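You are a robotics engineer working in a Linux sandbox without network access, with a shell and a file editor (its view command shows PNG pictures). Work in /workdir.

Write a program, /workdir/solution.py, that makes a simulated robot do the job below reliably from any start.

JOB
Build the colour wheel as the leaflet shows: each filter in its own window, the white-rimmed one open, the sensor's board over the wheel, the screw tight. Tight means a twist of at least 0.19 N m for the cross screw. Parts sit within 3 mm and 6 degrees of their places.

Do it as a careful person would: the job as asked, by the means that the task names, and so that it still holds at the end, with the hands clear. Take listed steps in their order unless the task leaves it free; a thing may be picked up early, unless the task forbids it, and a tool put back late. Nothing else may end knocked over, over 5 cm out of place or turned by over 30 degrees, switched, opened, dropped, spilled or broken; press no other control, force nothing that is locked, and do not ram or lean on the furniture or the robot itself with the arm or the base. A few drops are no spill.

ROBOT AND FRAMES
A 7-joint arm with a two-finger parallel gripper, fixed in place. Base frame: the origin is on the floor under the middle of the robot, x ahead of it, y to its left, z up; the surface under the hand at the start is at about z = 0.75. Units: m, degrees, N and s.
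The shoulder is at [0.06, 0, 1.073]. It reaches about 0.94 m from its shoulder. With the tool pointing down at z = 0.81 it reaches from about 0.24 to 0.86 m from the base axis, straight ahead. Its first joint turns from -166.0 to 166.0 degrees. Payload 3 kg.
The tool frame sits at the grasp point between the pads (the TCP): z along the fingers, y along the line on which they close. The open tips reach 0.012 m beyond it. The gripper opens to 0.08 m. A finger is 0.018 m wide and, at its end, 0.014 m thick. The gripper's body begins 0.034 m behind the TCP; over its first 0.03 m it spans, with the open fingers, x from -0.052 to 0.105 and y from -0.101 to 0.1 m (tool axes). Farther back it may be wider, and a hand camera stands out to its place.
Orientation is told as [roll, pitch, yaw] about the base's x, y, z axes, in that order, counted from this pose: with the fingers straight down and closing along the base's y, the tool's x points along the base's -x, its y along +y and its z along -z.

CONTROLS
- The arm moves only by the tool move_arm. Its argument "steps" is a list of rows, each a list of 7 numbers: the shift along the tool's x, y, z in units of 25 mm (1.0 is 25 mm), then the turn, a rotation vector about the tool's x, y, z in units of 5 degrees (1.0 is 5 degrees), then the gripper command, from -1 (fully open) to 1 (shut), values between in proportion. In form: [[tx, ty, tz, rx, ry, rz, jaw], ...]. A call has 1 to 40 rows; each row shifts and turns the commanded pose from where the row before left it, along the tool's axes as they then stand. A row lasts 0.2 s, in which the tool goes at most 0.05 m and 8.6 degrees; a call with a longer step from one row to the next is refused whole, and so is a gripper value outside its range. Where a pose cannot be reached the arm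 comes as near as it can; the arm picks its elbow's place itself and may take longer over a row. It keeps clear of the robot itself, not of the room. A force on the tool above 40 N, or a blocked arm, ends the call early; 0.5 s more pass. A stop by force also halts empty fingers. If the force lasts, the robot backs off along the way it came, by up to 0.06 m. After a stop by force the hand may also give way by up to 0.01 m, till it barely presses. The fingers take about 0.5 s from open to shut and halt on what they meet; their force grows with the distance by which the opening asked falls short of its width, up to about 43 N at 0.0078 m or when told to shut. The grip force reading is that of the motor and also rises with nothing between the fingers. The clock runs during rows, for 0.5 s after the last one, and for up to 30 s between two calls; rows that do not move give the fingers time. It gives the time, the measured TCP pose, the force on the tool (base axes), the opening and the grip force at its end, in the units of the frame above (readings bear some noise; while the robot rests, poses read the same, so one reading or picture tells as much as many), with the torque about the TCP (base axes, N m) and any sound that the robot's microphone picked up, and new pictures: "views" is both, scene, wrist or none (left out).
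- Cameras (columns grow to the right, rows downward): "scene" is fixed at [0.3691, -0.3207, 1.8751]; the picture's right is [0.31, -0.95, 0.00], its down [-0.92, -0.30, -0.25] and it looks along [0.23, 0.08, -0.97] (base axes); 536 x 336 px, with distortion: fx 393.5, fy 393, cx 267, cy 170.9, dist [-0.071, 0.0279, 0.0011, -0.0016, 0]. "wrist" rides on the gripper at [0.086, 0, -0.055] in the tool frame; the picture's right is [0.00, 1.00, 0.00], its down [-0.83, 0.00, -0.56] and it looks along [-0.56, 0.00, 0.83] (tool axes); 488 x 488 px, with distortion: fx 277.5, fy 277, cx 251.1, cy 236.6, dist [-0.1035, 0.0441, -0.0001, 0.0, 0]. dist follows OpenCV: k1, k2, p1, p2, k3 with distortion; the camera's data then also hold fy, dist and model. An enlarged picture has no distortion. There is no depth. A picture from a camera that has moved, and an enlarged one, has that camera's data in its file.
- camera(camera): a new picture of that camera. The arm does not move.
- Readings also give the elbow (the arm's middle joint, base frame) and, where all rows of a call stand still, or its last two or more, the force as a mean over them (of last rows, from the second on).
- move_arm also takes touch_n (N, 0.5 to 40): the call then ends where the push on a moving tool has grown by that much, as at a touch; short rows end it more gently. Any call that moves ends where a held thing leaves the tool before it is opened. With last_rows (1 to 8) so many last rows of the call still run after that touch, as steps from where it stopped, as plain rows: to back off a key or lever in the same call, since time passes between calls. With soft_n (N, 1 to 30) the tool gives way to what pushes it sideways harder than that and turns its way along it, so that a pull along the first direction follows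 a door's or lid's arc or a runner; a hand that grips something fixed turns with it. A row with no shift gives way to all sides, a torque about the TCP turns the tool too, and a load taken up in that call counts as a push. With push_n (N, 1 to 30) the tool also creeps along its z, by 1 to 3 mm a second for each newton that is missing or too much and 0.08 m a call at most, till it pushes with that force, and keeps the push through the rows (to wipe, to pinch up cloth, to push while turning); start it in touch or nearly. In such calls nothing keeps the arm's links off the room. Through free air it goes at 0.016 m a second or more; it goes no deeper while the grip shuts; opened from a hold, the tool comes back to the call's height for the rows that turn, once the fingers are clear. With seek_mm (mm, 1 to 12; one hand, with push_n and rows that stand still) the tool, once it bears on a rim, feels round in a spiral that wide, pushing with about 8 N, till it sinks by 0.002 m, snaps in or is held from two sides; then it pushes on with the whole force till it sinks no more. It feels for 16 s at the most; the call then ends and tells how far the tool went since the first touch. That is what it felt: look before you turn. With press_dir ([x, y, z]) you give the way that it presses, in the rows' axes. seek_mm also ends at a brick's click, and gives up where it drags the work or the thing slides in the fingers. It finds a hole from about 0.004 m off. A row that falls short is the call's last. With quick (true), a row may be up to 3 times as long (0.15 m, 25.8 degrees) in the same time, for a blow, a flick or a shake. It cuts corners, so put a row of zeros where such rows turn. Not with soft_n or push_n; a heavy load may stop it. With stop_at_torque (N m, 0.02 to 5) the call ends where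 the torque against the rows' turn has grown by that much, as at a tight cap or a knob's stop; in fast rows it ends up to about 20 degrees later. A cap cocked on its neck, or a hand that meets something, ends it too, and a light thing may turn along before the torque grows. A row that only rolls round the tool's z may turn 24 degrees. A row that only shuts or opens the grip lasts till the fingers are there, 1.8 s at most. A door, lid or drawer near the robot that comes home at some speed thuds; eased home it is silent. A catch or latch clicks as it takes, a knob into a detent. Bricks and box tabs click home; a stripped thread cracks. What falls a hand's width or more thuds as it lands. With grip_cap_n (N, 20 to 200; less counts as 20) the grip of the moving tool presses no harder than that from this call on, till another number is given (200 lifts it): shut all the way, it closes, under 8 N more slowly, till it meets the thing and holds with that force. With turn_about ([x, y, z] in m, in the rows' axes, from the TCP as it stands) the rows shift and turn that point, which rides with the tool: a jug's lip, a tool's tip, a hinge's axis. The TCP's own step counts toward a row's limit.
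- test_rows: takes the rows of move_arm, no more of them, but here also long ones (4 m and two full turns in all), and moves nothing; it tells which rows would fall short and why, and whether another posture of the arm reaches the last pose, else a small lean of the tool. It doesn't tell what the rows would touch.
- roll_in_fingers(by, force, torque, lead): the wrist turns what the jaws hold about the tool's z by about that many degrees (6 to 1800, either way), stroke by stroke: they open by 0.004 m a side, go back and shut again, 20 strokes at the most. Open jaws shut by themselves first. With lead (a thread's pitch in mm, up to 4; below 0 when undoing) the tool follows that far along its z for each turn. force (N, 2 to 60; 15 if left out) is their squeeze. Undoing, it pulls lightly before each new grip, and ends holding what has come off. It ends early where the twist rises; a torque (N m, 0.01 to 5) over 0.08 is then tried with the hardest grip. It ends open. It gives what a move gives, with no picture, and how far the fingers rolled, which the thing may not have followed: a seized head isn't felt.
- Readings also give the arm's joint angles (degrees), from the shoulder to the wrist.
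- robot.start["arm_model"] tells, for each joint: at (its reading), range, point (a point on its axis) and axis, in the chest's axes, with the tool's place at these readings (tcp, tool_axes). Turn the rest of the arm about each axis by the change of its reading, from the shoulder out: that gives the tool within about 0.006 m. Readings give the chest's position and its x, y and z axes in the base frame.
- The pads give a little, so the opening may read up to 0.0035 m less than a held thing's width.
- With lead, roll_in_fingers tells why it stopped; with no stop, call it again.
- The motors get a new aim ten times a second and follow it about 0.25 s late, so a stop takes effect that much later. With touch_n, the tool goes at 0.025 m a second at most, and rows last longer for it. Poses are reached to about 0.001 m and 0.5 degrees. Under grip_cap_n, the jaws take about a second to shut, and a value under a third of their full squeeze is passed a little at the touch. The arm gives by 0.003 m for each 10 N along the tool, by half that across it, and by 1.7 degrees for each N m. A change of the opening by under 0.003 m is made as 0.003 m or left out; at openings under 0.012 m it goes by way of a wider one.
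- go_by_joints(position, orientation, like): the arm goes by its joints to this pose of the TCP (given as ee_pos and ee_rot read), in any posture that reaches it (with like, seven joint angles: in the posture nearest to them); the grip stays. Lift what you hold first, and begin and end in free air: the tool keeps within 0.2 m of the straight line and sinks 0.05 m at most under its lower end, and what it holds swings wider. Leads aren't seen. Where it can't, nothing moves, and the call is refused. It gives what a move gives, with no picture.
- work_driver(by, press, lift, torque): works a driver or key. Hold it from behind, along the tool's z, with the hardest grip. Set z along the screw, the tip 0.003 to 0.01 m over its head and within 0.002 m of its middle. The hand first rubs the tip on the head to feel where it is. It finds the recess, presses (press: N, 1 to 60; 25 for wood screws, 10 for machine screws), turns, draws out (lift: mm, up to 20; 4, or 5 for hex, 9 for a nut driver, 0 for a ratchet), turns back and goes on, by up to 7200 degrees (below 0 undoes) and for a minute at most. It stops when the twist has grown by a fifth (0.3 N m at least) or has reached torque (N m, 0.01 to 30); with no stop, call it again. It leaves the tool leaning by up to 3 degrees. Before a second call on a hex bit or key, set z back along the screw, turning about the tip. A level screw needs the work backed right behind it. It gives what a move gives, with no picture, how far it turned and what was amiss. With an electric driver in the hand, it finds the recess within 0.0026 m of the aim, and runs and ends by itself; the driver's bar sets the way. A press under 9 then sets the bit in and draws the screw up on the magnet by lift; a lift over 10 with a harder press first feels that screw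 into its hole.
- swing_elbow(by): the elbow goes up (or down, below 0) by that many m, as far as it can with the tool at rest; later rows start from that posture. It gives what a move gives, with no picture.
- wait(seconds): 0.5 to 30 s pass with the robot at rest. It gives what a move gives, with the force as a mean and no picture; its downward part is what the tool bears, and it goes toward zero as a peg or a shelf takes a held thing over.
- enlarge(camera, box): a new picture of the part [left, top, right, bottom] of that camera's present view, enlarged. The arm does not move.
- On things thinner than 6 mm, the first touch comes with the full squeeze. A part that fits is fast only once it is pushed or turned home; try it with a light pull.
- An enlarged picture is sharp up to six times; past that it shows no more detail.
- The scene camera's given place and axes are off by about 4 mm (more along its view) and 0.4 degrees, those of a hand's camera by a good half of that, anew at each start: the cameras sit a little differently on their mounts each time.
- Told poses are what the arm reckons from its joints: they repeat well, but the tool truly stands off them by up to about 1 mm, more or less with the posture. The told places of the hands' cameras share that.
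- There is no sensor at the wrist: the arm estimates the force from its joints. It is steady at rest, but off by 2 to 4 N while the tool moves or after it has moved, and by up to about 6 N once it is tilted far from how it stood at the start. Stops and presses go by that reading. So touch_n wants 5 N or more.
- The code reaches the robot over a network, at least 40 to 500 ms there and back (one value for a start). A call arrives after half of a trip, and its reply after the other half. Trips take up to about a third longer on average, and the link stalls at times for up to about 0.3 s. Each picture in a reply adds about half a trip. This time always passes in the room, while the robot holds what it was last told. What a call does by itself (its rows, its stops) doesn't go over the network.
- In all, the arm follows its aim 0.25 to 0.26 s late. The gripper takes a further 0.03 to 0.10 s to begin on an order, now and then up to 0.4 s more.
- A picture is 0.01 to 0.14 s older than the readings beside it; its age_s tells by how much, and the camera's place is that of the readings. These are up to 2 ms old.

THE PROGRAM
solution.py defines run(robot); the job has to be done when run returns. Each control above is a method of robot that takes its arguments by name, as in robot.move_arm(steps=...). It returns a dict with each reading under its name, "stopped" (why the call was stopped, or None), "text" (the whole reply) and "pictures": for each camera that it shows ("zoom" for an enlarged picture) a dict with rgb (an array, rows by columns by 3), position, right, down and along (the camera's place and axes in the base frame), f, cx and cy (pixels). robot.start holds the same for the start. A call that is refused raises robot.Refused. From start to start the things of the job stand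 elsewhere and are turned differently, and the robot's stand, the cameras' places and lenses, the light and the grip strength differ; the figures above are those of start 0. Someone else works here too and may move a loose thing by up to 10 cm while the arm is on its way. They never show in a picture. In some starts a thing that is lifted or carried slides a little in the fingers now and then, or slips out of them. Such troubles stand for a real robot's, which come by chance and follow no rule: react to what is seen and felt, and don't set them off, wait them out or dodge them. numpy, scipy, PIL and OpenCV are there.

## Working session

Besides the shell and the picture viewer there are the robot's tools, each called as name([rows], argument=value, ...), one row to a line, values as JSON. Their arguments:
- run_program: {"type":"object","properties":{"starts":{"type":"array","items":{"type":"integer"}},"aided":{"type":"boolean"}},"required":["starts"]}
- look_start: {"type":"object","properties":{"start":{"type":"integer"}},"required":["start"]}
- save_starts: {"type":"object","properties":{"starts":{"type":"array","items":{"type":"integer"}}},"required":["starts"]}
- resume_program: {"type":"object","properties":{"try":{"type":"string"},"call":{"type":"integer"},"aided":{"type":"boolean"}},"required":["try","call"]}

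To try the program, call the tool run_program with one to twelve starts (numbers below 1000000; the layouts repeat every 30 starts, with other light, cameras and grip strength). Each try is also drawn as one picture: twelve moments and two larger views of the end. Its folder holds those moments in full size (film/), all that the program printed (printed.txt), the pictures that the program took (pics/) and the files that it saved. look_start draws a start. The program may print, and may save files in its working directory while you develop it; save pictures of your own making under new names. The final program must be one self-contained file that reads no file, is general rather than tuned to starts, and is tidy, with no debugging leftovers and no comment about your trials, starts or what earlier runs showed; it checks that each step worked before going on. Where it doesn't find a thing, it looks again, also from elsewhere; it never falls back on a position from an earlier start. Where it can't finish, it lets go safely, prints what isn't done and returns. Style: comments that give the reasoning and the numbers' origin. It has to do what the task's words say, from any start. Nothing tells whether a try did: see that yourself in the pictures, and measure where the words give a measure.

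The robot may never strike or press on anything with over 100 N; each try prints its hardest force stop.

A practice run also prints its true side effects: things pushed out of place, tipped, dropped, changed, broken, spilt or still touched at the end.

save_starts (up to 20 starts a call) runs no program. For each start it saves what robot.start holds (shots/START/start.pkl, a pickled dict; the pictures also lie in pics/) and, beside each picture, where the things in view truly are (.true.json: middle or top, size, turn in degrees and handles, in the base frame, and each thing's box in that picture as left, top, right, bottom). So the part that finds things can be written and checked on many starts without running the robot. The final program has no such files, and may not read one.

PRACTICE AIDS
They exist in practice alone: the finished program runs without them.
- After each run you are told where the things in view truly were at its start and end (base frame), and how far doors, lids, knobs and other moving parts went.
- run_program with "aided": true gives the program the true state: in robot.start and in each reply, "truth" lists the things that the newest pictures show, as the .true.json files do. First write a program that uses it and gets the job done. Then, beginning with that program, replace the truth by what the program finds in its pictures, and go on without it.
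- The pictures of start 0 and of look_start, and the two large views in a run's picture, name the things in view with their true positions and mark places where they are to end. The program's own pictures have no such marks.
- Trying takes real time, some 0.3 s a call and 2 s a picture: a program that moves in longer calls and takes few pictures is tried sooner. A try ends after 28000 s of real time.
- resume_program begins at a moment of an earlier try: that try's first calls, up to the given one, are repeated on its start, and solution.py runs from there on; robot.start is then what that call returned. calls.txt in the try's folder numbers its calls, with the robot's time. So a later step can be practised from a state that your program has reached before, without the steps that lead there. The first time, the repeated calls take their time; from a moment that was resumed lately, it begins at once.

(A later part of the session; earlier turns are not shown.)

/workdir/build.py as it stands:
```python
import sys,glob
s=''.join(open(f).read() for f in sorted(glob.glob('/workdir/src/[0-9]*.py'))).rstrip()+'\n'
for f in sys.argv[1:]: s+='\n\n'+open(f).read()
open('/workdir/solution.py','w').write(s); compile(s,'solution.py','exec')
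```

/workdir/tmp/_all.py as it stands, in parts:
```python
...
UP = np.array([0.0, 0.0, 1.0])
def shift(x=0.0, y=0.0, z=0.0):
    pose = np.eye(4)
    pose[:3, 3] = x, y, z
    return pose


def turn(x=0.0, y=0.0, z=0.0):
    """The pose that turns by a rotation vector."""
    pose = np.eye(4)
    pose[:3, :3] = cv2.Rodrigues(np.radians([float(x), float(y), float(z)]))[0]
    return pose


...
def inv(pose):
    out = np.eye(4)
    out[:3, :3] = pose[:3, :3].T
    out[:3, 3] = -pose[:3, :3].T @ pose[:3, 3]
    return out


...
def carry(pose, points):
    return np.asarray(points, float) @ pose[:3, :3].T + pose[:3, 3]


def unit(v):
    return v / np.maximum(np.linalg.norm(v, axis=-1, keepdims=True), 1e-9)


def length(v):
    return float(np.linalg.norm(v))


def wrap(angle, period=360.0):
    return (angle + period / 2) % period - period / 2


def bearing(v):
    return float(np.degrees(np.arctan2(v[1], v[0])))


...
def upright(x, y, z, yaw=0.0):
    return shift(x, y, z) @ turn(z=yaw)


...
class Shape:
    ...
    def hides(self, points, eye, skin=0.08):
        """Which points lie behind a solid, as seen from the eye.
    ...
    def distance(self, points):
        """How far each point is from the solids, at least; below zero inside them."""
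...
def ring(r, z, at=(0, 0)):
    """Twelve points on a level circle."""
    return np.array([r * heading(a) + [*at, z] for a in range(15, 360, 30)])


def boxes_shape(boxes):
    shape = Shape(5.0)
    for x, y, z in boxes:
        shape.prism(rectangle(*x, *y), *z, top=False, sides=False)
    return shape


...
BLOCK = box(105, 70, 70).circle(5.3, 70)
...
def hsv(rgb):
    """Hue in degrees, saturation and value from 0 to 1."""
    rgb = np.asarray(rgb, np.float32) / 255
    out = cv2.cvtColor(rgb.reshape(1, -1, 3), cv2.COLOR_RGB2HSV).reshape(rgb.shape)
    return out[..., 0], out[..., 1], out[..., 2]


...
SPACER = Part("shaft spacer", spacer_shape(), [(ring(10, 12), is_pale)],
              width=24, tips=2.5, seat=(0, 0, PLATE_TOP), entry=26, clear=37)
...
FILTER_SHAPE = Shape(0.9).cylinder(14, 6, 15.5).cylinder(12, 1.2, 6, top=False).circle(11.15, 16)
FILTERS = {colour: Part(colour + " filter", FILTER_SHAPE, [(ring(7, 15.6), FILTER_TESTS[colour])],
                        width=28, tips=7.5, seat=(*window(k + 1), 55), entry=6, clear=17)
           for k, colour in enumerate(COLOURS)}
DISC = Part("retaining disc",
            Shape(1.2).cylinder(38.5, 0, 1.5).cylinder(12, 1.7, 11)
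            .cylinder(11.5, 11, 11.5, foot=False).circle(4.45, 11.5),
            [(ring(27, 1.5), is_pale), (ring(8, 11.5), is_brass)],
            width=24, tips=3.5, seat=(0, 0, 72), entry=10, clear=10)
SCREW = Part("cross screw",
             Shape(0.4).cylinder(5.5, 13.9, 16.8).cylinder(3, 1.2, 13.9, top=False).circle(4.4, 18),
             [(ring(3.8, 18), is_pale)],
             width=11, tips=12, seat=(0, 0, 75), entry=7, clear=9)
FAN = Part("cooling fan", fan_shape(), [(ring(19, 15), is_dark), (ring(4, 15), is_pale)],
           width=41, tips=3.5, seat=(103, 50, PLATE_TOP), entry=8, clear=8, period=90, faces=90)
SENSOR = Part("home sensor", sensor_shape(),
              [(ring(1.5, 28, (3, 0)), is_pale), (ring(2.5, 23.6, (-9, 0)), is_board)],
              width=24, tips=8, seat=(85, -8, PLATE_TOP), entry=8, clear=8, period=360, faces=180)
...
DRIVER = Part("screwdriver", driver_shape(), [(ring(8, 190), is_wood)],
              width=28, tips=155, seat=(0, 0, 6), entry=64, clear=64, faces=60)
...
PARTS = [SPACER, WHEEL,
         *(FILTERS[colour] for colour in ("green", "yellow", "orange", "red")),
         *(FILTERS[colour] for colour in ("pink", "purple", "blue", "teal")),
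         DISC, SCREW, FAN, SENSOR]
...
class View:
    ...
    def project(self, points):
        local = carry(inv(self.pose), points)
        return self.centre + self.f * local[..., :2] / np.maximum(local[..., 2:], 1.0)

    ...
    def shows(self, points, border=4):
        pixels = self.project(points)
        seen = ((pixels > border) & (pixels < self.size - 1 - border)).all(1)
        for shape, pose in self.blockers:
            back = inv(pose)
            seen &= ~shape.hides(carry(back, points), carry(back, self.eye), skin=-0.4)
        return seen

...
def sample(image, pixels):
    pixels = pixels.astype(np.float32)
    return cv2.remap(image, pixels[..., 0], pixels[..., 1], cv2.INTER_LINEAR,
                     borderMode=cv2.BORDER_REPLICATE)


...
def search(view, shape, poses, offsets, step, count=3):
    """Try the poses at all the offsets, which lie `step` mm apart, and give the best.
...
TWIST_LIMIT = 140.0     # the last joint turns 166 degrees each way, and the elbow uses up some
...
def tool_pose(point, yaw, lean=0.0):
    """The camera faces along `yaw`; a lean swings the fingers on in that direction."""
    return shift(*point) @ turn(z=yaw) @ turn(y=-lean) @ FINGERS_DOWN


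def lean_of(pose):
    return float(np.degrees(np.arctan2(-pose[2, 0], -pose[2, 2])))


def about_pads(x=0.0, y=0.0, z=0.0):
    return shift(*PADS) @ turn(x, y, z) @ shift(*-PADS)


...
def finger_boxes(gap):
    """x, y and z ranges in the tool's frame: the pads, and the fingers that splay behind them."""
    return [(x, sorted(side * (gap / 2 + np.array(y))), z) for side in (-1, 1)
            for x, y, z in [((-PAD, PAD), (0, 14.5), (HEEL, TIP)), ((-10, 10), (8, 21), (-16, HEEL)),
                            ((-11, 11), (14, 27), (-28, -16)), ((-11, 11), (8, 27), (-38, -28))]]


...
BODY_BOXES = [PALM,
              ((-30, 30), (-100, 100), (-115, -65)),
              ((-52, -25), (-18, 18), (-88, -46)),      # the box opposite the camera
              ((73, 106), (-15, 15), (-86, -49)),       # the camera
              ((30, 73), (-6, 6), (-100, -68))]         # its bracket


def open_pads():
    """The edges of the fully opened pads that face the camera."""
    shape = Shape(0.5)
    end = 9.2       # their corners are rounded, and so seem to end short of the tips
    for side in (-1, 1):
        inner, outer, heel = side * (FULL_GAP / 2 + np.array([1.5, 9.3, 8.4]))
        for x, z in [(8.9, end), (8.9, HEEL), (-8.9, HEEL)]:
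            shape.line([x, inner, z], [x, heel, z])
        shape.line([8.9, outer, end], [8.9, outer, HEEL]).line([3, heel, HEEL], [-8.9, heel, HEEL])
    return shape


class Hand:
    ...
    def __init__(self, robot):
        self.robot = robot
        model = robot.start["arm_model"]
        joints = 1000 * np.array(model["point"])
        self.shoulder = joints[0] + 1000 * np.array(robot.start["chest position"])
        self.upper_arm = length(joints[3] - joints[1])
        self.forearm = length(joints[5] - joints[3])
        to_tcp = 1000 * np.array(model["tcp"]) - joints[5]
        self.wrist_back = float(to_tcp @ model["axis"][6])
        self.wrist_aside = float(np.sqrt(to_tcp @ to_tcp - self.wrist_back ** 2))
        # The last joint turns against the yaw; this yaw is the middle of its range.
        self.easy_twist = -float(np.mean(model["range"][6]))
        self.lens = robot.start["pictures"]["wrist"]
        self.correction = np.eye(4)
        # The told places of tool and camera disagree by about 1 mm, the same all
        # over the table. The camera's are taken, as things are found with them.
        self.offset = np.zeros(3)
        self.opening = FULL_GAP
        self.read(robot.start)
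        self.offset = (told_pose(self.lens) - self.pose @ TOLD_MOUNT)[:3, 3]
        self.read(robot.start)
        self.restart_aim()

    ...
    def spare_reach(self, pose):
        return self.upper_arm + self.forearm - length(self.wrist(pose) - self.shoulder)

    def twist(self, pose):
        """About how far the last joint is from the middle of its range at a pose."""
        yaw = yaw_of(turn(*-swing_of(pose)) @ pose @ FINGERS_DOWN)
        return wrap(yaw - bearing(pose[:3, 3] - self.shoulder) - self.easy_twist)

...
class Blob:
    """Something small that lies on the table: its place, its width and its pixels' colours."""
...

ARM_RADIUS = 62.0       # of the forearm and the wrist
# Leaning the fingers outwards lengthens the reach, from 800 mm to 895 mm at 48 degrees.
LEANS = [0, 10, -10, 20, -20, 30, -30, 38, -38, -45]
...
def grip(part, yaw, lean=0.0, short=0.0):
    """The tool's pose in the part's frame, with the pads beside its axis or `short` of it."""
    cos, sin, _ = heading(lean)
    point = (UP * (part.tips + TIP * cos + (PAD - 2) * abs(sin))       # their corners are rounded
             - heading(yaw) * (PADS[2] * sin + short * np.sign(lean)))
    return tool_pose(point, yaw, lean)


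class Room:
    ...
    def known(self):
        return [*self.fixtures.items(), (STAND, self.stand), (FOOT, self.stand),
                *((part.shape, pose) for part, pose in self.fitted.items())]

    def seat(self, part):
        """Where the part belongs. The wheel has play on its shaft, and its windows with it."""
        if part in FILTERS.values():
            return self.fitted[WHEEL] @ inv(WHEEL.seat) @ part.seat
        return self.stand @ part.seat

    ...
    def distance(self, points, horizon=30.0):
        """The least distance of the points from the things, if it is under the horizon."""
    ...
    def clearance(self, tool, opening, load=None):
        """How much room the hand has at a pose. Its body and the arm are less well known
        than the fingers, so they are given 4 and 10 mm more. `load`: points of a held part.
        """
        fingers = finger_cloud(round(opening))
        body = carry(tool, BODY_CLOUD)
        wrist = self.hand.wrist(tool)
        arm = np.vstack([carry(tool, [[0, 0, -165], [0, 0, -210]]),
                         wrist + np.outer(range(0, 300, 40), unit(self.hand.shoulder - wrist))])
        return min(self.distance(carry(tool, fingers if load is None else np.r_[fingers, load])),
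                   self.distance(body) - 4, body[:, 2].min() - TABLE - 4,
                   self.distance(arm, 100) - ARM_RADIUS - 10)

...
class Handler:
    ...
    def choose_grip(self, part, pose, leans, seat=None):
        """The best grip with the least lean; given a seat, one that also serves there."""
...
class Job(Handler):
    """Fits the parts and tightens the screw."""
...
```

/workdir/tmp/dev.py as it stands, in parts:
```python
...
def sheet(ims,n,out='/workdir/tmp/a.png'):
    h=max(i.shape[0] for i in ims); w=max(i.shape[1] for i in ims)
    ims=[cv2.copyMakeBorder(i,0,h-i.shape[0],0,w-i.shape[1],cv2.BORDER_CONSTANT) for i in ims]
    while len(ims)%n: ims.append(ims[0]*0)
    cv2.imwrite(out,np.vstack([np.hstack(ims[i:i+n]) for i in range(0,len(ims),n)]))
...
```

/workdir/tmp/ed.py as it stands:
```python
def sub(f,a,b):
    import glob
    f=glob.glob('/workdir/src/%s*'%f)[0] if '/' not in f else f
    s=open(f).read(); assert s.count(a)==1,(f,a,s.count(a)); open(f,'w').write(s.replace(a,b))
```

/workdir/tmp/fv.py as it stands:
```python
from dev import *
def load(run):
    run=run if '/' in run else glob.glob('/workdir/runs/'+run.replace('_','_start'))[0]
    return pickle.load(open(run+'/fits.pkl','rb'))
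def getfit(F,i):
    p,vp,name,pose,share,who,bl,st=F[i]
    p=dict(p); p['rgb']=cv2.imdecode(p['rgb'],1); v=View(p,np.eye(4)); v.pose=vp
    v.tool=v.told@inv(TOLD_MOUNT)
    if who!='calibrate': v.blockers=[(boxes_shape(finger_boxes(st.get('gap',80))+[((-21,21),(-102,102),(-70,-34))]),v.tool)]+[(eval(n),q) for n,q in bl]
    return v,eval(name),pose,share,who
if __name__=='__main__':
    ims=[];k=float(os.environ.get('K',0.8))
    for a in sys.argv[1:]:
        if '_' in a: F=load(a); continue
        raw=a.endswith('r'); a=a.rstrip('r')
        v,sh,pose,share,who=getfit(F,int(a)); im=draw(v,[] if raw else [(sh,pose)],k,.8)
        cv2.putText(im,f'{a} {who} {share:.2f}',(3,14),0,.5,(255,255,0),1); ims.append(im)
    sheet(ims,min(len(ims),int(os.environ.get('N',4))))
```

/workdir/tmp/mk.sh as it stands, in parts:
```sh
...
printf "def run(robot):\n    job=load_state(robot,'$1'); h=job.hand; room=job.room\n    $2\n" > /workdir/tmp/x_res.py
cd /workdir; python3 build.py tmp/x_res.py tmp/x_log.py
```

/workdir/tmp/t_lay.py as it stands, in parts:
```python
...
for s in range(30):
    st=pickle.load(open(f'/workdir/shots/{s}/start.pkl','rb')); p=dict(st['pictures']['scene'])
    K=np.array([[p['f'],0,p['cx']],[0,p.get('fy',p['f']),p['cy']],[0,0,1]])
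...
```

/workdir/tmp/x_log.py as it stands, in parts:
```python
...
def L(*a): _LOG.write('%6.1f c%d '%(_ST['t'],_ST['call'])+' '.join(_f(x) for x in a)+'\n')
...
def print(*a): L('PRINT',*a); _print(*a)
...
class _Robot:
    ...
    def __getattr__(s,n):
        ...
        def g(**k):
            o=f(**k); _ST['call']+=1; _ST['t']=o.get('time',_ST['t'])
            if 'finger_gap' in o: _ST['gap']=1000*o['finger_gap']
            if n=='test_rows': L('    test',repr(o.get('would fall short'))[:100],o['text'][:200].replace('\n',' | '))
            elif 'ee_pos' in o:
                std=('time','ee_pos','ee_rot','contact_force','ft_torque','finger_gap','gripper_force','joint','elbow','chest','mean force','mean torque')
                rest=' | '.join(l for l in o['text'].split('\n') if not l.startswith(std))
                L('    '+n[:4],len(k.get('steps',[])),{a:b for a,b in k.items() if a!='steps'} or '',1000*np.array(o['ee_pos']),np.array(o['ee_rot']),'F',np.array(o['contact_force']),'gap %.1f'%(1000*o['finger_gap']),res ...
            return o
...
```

View /workdir/tmp/a.png

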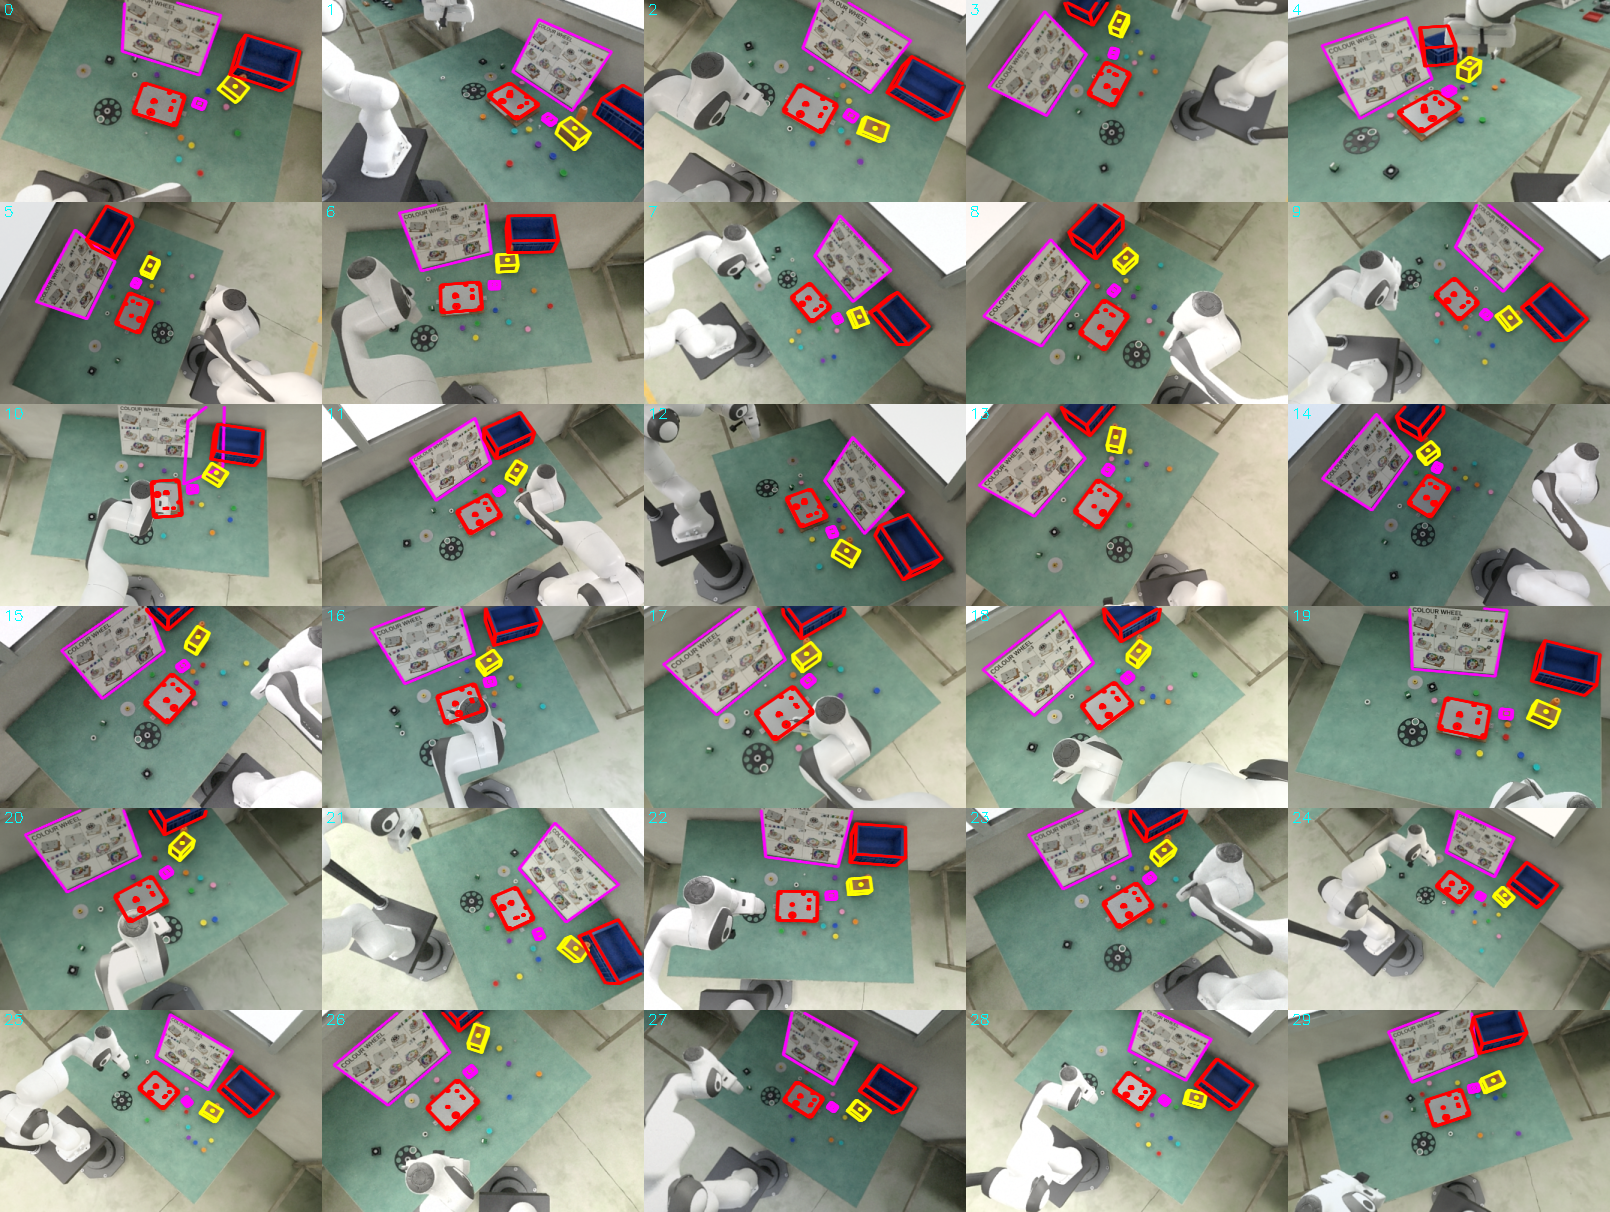

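```bash
cd /workdir && python3 - <<'E'
import sys; sys.path.insert(0,'tmp')
from ed import sub
sub('tmp/x_log.py',"""'gap %.1f'%(1000*o['finger_gap']),rest)""","""'gap %.1f'%(1000*o['finger_gap']),rest,'J',' '.join('%.0f'%q for q in o['joint angles']))""")
sub('tmp/x_log.py',"'mean force','mean torque')","'mean force','mean torque','hardest','stops so')")
E
cat > tmp/x_exp.py <<'E'
def run(robot):
    L(robot.start['text'])
    o=robot.camera(camera='scene')
    o=robot.swing_elbow(by=0.3); L(o['text'])
    o=robot.camera(camera='scene')
E
python3 build.py tmp/x_exp.py tmp/x_log.py
```

```text
(no output)
```

resume_program(try="025_start52", call=198)

```text
start 52: the program ran to its end; ended at 343 s after 3 calls; force stops 0; side effects: cw yellow is still touched; picture: runs/026_start52/film.png
truly, at the start (base frame, m): shaft spacer middle [0.75, -0.264, 0.756], turned -117.0 degrees; wheel disc middle [0.598, -0.036, 0.757], turned 85.0 degrees; red filter middle [0.483, -0.315, 0.758], turned -17.0 degrees; orange filter middle [0.553, -0.589, 0.758], turned 47.0 degrees; yellow filter middle [0.471, -0.483, 0.758], turned 83.0 degrees; green filter middle [0.491, -0.192, 0.758], turned 130.0 degrees; teal filter middle [0.525, -0.416, 0.758], turned 127.0 degrees; blue filter middle [0.529, -0.48, 0.758], turned 52.0 degrees; purple filter middle [0.797, -0.478, 0.758], turned -40.0 degrees; pink filter middle [0.605, -0.516, 0.758], turned 133.0 degrees; retaining disc middle [0.78, -0.12, 0.756], turned -9.0 degrees; home sensor middle [0.761, 0.089, 0.764], turned -13.0 degrees; cooling fan middle [0.632, 0.092, 0.757], turned 33.0 degrees; cross screw middle [0.81, -0.307, 0.759], turned 159.0 degrees
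truly, at the end (base frame, m): wheel disc middle [0.625, -0.25, 0.815], turned -91.0 degrees; red filter middle [0.587, -0.282, 0.813], turned -38.0 degrees; orange filter middle [0.616, -0.299, 0.809], turned 76.0 degrees; teal filter middle [0.525, -0.416, 0.758], turned 127.0 degrees; blue filter middle [0.529, -0.48, 0.758], turned 52.0 degrees; purple filter middle [0.797, -0.478, 0.758], turned -40.0 degrees; retaining disc middle [0.78, -0.12, 0.756], turned -9.0 degrees; home sensor middle [0.761, 0.089, 0.764], turned -13.0 degrees; cooling fan middle [0.632, 0.092, 0.757], turned 33.0 degrees; screw holder middle [0.695, -0.46, 0.758], turned -90.0 degrees; tool block middle [0.744, -0.607, 0.785], turned -87.0 degrees; cross screwdriver middle [0.744, -0.606, 0.851], turned -87.0 degrees; leaflet middle [0.999, -0.3, 0.883], turned -96.0 degrees; blue tote middle [0.975, -0.7, 0.8], turned -93.0 degrees
```

```bash
cd /workdir && grep -vE "chest|force|torque|gap" runs/026_start52/log.txt; cd tmp; python3 - <<'E'
from dev import *
fs=sorted(glob.glob('/workdir/runs/026_start52/pics/*scene.png'))[-2:]
sheet([cv2.resize(cv2.imread(f)[40:300,60:420],None,fx=1.6,fy=1.6) for f in fs],2)
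E
```

```text
   0.0 c0 time: 341.1
ee_pos: [0.7977, -0.4763, 0.7779]
ee_rot: [-0.1, 38.5, 119.8]
joint angles: [-32.1, 82.2, 0.6, 38.5, -37.5, 29.5, -123.8]
elbow: [0.3351, -0.172, 1.034]
joints allow a turn about the tool's z of: [260.0, -90.0]
the forearm leant on something, up to 19 N
 342.6 c2 time: 342.6
ee_pos: [0.7977, -0.4761, 0.7776]
ee_rot: [-0.1, 38.5, 119.8]
joint angles: [-32.1, 82.2, 0.6, 38.5, -37.5, 29.5, -123.8]
elbow: [0.3351, -0.172, 1.034]
out of reach, approached as far as the arm can: row 1
the forearm leant on something, up to 18 N
 342.6 c3 END cpu 0.56
```

View /workdir/tmp/a.png

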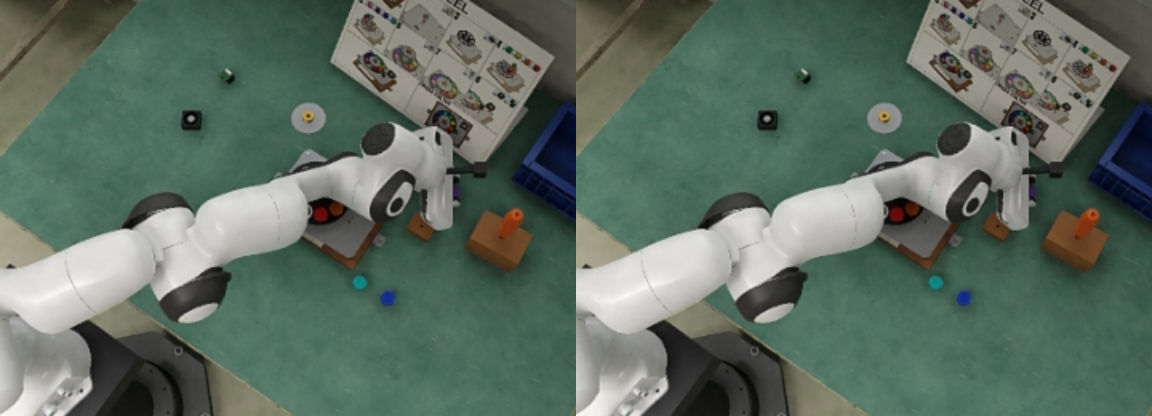

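```bash
cd /workdir && python3 - <<'E'
import sys; sys.path.insert(0,'tmp')
from ed import sub
sub('50','''    def twist(self, pose):''','''    def arm(self, pose):
        """Middles of balls of ARM_RADIUS that fill the wrist and the forearm, elbow up."""
        axis = pose[:3, 2]
        back, wrist = pose[:3, 3] - self.wrist_back * axis, self.wrist(pose)
        for _ in range(3):
            span = length(self.shoulder - wrist)
            inward = (self.shoulder - wrist) / span
            cos = (self.forearm ** 2 + span ** 2 - self.upper_arm ** 2) / (2 * self.forearm * span)
            rise = np.arccos(min(cos, 1.0)) + self.crank
            along = np.cos(rise) * inward + np.sin(rise) * unit(UP - inward[2] * inward)
            wrist = back + self.wrist_aside * unit(along - (along @ axis) * axis)
        left = unit(np.cross(axis, along))
        return np.vstack([back + 45 * axis, back, wrist + FOREARM @ np.array([along, left])])

    def twist(self, pose):''')
sub('50','''        # The last joint turns against''','''        # The forearm's axis passes above the elbow joint, by this angle as seen from the wrist.
        self.crank = float(np.arccos(unit(joints[5] - joints[3]) @ model["axis"][4]))
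        # The last joint turns against''')
sub('50','''def open_pads():''','''ARM_RADIUS = 55.0
# From the wrist joint along the forearm and to its left, where it has a housing and a strut.
FOREARM = np.array([(0, -10), (0, 35), (0, 75), (60, 70), (120, 55), (170, 25), (170, -5),
                    (220, 0), (270, 0), (320, 0)])


def open_pads():''')
sub('50','''# its bracket


ARM''','''# its bracket
ARM''')
sub('70','''ARM_RADIUS = 62.0       # of the forearm and the wrist
''','')
sub('70','''        wrist = self.hand.wrist(tool)
        arm = np.vstack([carry(tool, [[0, 0, -165], [0, 0, -210]]),
                         wrist + np.outer(range(0, 300, 40), unit(self.hand.shoulder - wrist))])
''','')
sub('70','self.distance(arm, 100)','self.distance(self.hand.arm(tool), 100)')
E
cd tmp; cat > t_grip.py <<'E'
from dev import *
import time
LAY=pickle.load(open('lay.pkl','rb'))
class R: pass
def setup(s):
    r=R(); r.start=pickle.load(open(f'/workdir/shots/{s}/start.pkl','rb')); job=Job(r); job.hand.can_reach=lambda g:True
    stand,fx,T=LAY[s]; room=job.room; room.stand=stand
    room.fixtures={eval(k):q for k,q in fx.items() if q is not None}; room.fixtures[DRIVER.shape]=room.fixtures[BLOCK]@DRIVER.seat
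    return job,T
def stage(job,T,part):
    room=job.room; room.fitted={}; i=PARTS.index(part)
    for q in PARTS[:i]: room.fitted[q]=room.seat(q)
    room.blobs=[Blob(T[q.name][:3,3],q.size,np.zeros((1,3)),0) for q in PARTS[i+1:] if q.name in T]
if __name__=='__main__':
  for s in (map(int,sys.argv[1:]) if sys.argv[1:] else range(30)):
    if s==10: continue
    job,T=setup(s); out=[]
    for part in PARTS:
        if part.name not in T: continue
        stage(job,T,part); pose=T[part.name]
        if job.choose_grip(part,pose,LEANS if part is SCREW else LEANS[:5],job.room.seat(part)) is None:
            g=job.choose_grip(part,pose,LEANS)
            out.append('%s r%.0f %s'%(part.name.split()[0],np.hypot(pose[0,3]-60,pose[1,3]),'NONE' if g is None else 'l%.0f'%lean_of(g)))
    if out: print(s,', '.join(out),flush=True)
E
python3 - <<'E'
from t_grip import *
job,T=setup(22); job.room.stand=upright(625,-250,750,-90); stage(job,T,FILTERS['purple'])
tool=tool_pose([797.7,-476.3,778],119.8,-38.5); a=job.hand.arm(tool)
print([round(job.room.distance(p[None],150)-ARM_RADIUS) for p in a], a[4]-a[2])
E
time (python3 t_grip.py $(seq 0 14) > o1.txt & python3 t_grip.py $(seq 15 29) > o2.txt; wait); cat o1.txt o2.txt
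```

```text
[47, 64, 40, 17, -4, 18, 58, 95, 95, 95, 95, 95] [ 11.94  71.39 -44.56]
0 home r759 NONE
3 shaft r769 NONE, retaining r862 NONE, home r854 l-38
5 red r866 NONE, blue r861 l-30
9 home r889 NONE
11 home r801 l10
12 cooling r887 NONE, home r555 l-20
21 cooling r861 l-30
22 purple r878 l-30
28 home r732 l-10
29 teal r704 NONE
real	1m21.891s
user	2m26.466s
sys	0m0.192s
```

```bash
cd /workdir/tmp && cat > t_top.py <<'E'
from t_grip import *
def top(job,part,pose,tool=None,opening=40,k=0.85,n=400):
    im=np.full((n,n,3),255,np.uint8); c=pose[:3,3]; R=turn(z=-bearing(c-job.hand.shoulder))
    def px(P):
        q=carry(R,P-c); return np.c_[n/2-k*q[:,1],n*.35-k*q[:,0]].astype(np.int32)
    items=job.room.known()+[(b.shape,shift(*b.place)) for b in job.room.blobs]+[(part.shape,pose)]
    for sh,p in items:
        for h in sh.hulls: cv2.polylines(im,[cv2.convexHull(px(carry(p,h)))],True,(0,0,255) if p is pose else (0,0,0),1,cv2.LINE_AA)
    if tool is not None:
        for h in boxes_shape(finger_boxes(opening)+BODY_BOXES).hulls: cv2.polylines(im,[cv2.convexHull(px(carry(tool,h)))],True,(255,0,0),1,cv2.LINE_AA)
    return im
if __name__=='__main__':
    ims=[]
    for s,part in [(0,SENSOR),(3,DISC),(5,FILTERS['red']),(9,SENSOR),(12,FAN),(29,FILTERS['teal'])]:
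        job,T=setup(s); stage(job,T,part); ims.append(top(job,part,T[part.name])); cv2.putText(ims[-1],str(s),(3,14),0,.5,(255,0,0),1)
    sheet(ims,3)
E
python3 t_top.py
```

```text
(no output)
```

View /workdir/tmp/a.png

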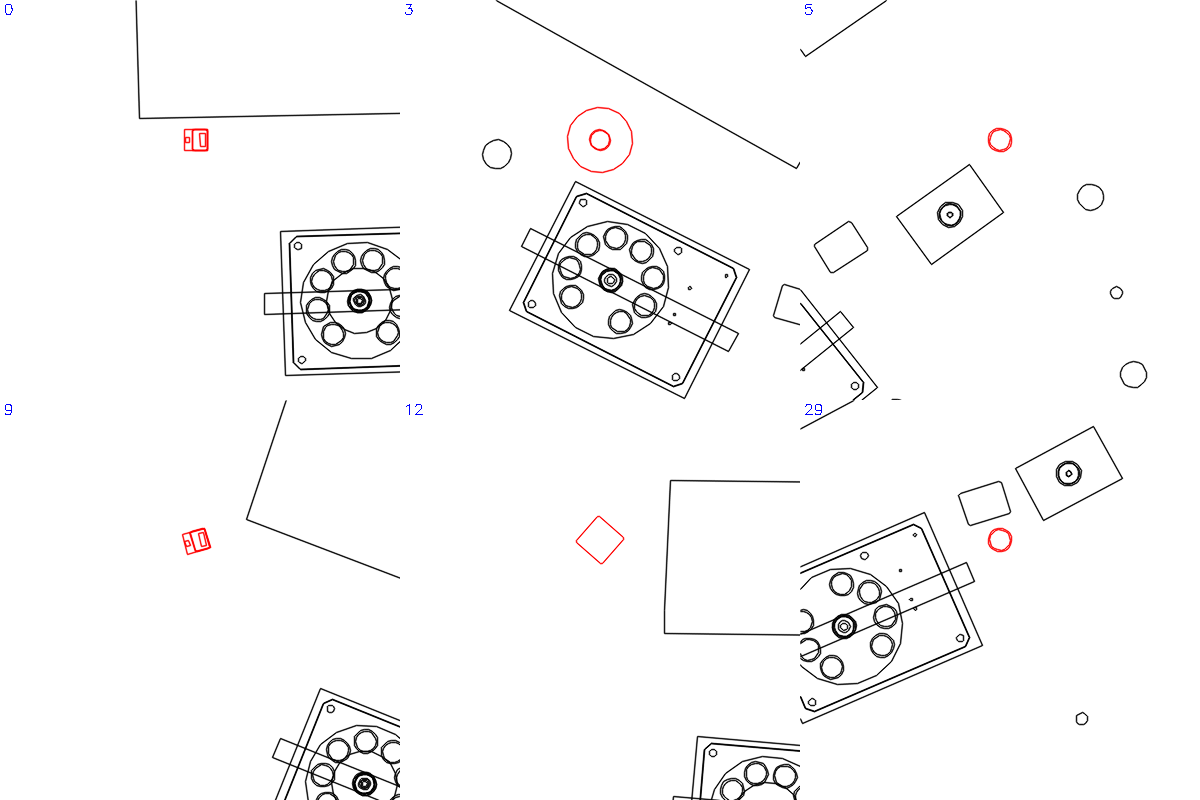

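```bash
cd /workdir/tmp && cat > t_fam.py <<'E'
from t_top import *
def best(job,part,pose,yaws,sides,shorts,rolls,width,play=8):
    h=job.hand; b=(-99,)
    for yaw,lean,side,short,roll in itertools.product(yaws,range(-50,41,5),sides,shorts,rolls):
        if short and not lean: continue
        op=80 if side else width+play
        t=pose@grip(part,yaw,lean,short)@about_pads(x=roll)@shift(y=side*(80-width-play)/2)
        sp=h.spare_reach(t)
        if sp-2<max(b[0],-3) or abs(h.twist(t))>TWIST_LIMIT: continue
        c=job.room.clearance(t,op); v=min(c,sp-2,8)
        if v>b[0]: b=(round(v,1),round(c,1),round(sp,1),yaw,lean,side,short,roll,round(h.twist(t)))
    return [float(x) for x in b]
for s,part in [(0,SENSOR),(3,DISC),(5,FILTERS['red']),(9,SENSOR),(12,FAN),(29,FILTERS['teal']),(3,SPACER),(22,FILTERS['purple'])]:
    job,T=setup(s)
    if s==3: job.room.stand=upright(675,300,750,-90)
    if s==22: job.room.stand=upright(625,-250,750,-90)
    if s==5: job.room.fixtures[BLOCK]=upright(694,-433,750,-94); job.room.fixtures[DRIVER.shape]=job.room.fixtures[BLOCK]@DRIVER.seat
    stage(job,T,part); pose=T[part.name]
    Y=range(0,360,8) if not part.faces else [a+b for a in range(0,360,90) for b in (0,14,-14,28,-28)]
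    print(s,part.name)
    print('  plain',best(job,part,pose,Y,[0],[0],[0],part.width))
    print('  short',best(job,part,pose,Y,[0],[0,6],[0],part.width))
    print('  side ',best(job,part,pose,Y,[1,-1],[0],[0],part.width))
    print('  roll ',best(job,part,pose,Y,[0],[0],[-12,12],part.width))
    if s in(3,5,22):
        job.room.fitted={}; del job.room.fixtures[DRIVER.shape]
        print('  bare ',best(job,part,pose,Y,[0],[0,6],[0],part.width))
        print('  bare all',best(job,part,pose,Y,[0,1,-1],[0,6],[0,-12,12],part.width))
E
python3 t_fam.py
```

```text
0 home sensor
  plain [8.0, 11.1, 41.1, 90.0, 0.0, 0.0, 0.0, 0.0, -45.0]
  short [8.0, 11.1, 41.1, 90.0, 0.0, 0.0, 0.0, 0.0, -45.0]
  side  [8.0, 10.8, 40.8, 90.0, 0.0, 1.0, 0.0, 0.0, -47.0]
  roll  [8.0, 9.4, 39.4, 90.0, 0.0, 0.0, 0.0, -12.0, -45.0]
3 retaining disc
  plain [3.1, 3.1, 6.4, 320.0, -25.0, 0.0, 0.0, 0.0, 119.0]
  short [3.1, 3.1, 6.4, 320.0, -25.0, 0.0, 0.0, 0.0, 119.0]
  side  [6.2, 9.9, 8.2, 336.0, -25.0, 1.0, 0.0, 0.0, 137.0]
  roll  [4.1, 5.2, 6.1, 336.0, -25.0, 0.0, 0.0, 12.0, 138.0]
  bare  [3.1, 3.1, 6.4, 320.0, -25.0, 0.0, 0.0, 0.0, 119.0]
  bare all [6.9, 8.1, 8.9, 328.0, -25.0, 1.0, 0.0, 12.0, 132.0]
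5 red filter
  plain [-11.5, -11.5, 14.1, 192.0, 30.0, 0.0, 0.0, 0.0, -36.0]
  short [-11.5, -11.5, 14.1, 192.0, 30.0, 0.0, 0.0, 0.0, -36.0]
  side  [-11.5, -11.5, 14.1, 184.0, 30.0, -1.0, 0.0, 0.0, -42.0]
  roll  [-15.3, -15.3, 16.6, 352.0, -30.0, 0.0, 0.0, 12.0, 128.0]
  bare  [-9.9, -9.9, 0.1, 192.0, 20.0, 0.0, 6.0, 0.0, -36.0]
  bare all [-2.2, -2.2, 8.6, 352.0, -25.0, 1.0, 0.0, 12.0, 128.0]
9 home sensor
  plain [5.4, 6.7, 7.4, 242.0, -50.0, 0.0, 0.0, 0.0, 123.0]
  short [8.0, 13.1, 12.7, 256.0, -45.0, 0.0, 6.0, 0.0, 137.0]
  side  [8.0, 13.1, 10.8, 242.0, -45.0, 1.0, 0.0, 0.0, 125.0]
  roll  [5.2, 9.6, 7.2, 242.0, -45.0, 0.0, 0.0, 12.0, 128.0]
12 cooling fan
  plain [-10.4, -10.4, 4.6, 14.0, -50.0, 0.0, 0.0, 0.0, 108.0]
  short [-7.8, -7.8, 9.7, 14.0, -50.0, 0.0, 6.0, 0.0, 108.0]
  side  [1.8, 1.8, 3.9, 0.0, -50.0, 1.0, 0.0, 0.0, 95.0]
  roll  [-8.8, -8.8, 4.3, 28.0, -50.0, 0.0, 0.0, -12.0, 116.0]
29 teal filter
  plain [-0.3, -0.3, 127.7, 176.0, 10.0, 0.0, 0.0, 0.0, -42.0]
  short [1.0, 1.0, 116.3, 328.0, -5.0, 0.0, 6.0, 0.0, 109.0]
  side  [6.1, 6.1, 71.9, 152.0, -5.0, 1.0, 0.0, 0.0, -68.0]
  roll  [7.0, 7.0, 151.4, 352.0, -20.0, 0.0, 0.0, 12.0, 136.0]
3 shaft spacer
  plain [4.7, 4.7, 14.7, 104.0, -5.0, 0.0, 0.0, 0.0, -66.0]
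  short [7.1, 8.9, 9.1, 104.0, -5.0, 0.0, 6.0, 0.0, -66.0]
  side  [4.8, 4.8, 22.8, 104.0, -5.0, -1.0, 0.0, 0.0, -65.0]
  roll  [2.5, 2.5, 11.6, 280.0, 0.0, 0.0, 0.0, -12.0, 110.0]
  bare  [7.1, 8.9, 9.1, 104.0, -5.0, 0.0, 6.0, 0.0, -66.0]
  bare all [7.1, 8.9, 9.1, 104.0, -5.0, 0.0, 6.0, 0.0, -66.0]
22 purple filter
  plain [2.2, 2.2, 17.8, 176.0, -50.0, 0.0, 0.0, 0.0, 124.0]
  short [3.8, 3.8, 22.5, 168.0, -50.0, 0.0, 6.0, 0.0, 116.0]
  side  [6.2, 6.2, 16.3, 184.0, -50.0, -1.0, 0.0, 0.0, 130.0]
  roll  [4.0, 6.7, 6.0, 160.0, -30.0, 0.0, 0.0, 12.0, 111.0]
  bare  [3.8, 3.8, 22.5, 168.0, -50.0, 0.0, 6.0, 0.0, 116.0]
  bare all [8.0, 8.0, 10.7, 160.0, -25.0, 1.0, 6.0, 12.0, 112.0]
```

```bash
cd /workdir/tmp && cat > t_col.py <<'E'
from fv import *
import re,collections
D=collections.defaultdict(list)
for run in sorted(glob.glob('/workdir/runs/0'+sys.argv[1]+'_*')):
    F=load(run); cur=None
    for l in open(run+'/log.txt'):
        m=re.search(r'>>> install (\w+)',l)
        if m: cur=m[1]
        m=re.search(r'fit#(\d+) (\w+) FILTER_SHAPE (\S+)',l)
        if m and float(m[3])>.55:
            v,sh,pose,share,who=getfit(F,int(m[1]))
            P=np.vstack([ring(7,15.6),ring(12.5,16),ring(14,12)]); P=P[~sh.hides(P,carry(inv(pose),v.eye))]; P=carry(pose,P); P=P[v.shows(P)]
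            c=sample(cv2.blur(v.rgb,(3,3)),v.project(P)[None])[0]; s=hsv(c)[1]
            D[cur,who].append(hsv(np.median(c[s>=np.percentile(s,80)],axis=0)))
for k in sorted(D):
    if k[1] in('recognise','confirm'):
        a=np.array(D[k]); a[:,0]=wrap(a[:,0]-a[0,0])+a[0,0]; print(*k,len(a),a.min(0),a.max(0))
E
python3 t_col.py 25
```

```text
blue confirm 3 [227.41   0.86   0.33] [228.43   0.86   0.38]
blue recognise 4 [225.92   0.75   0.43] [227.56   0.9    0.65]
green confirm 9 [125.04   0.78   0.24] [127.58   0.9    0.48]
green recognise 9 [125.     0.7    0.34] [128.57   0.84   0.67]
orange confirm 4 [21.    0.88  0.48] [25.07  0.97  0.62]
orange recognise 4 [25.16  0.94  0.58] [28.77  0.96  0.86]
pink confirm 3 [336.     0.53   0.28] [344.62   0.55   0.47]
pink recognise 3 [330.86   0.47   0.6 ] [335.84   0.5    0.83]
purple confirm 5 [266.77   0.74   0.34] [270.22   0.83   0.42]
purple recognise 5 [264.15   0.7    0.22] [271.49   0.81   0.7 ]
red confirm 3 [0.37 0.84 0.3 ] [3.75 0.95 0.4 ]
red recognise 8 [0.96 0.89 0.52] [1.7  0.93 0.67]
teal confirm 7 [176.42   0.86   0.32] [177.33   0.91   0.44]
teal recognise 7 [177.27   0.91   0.51] [180.57   0.93   0.69]
yellow confirm 4 [50.6   0.89  0.33] [52.39  0.94  0.52]
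yellow recognise 4 [51.83  0.92  0.74] [56.27  0.95  1.  ]
```

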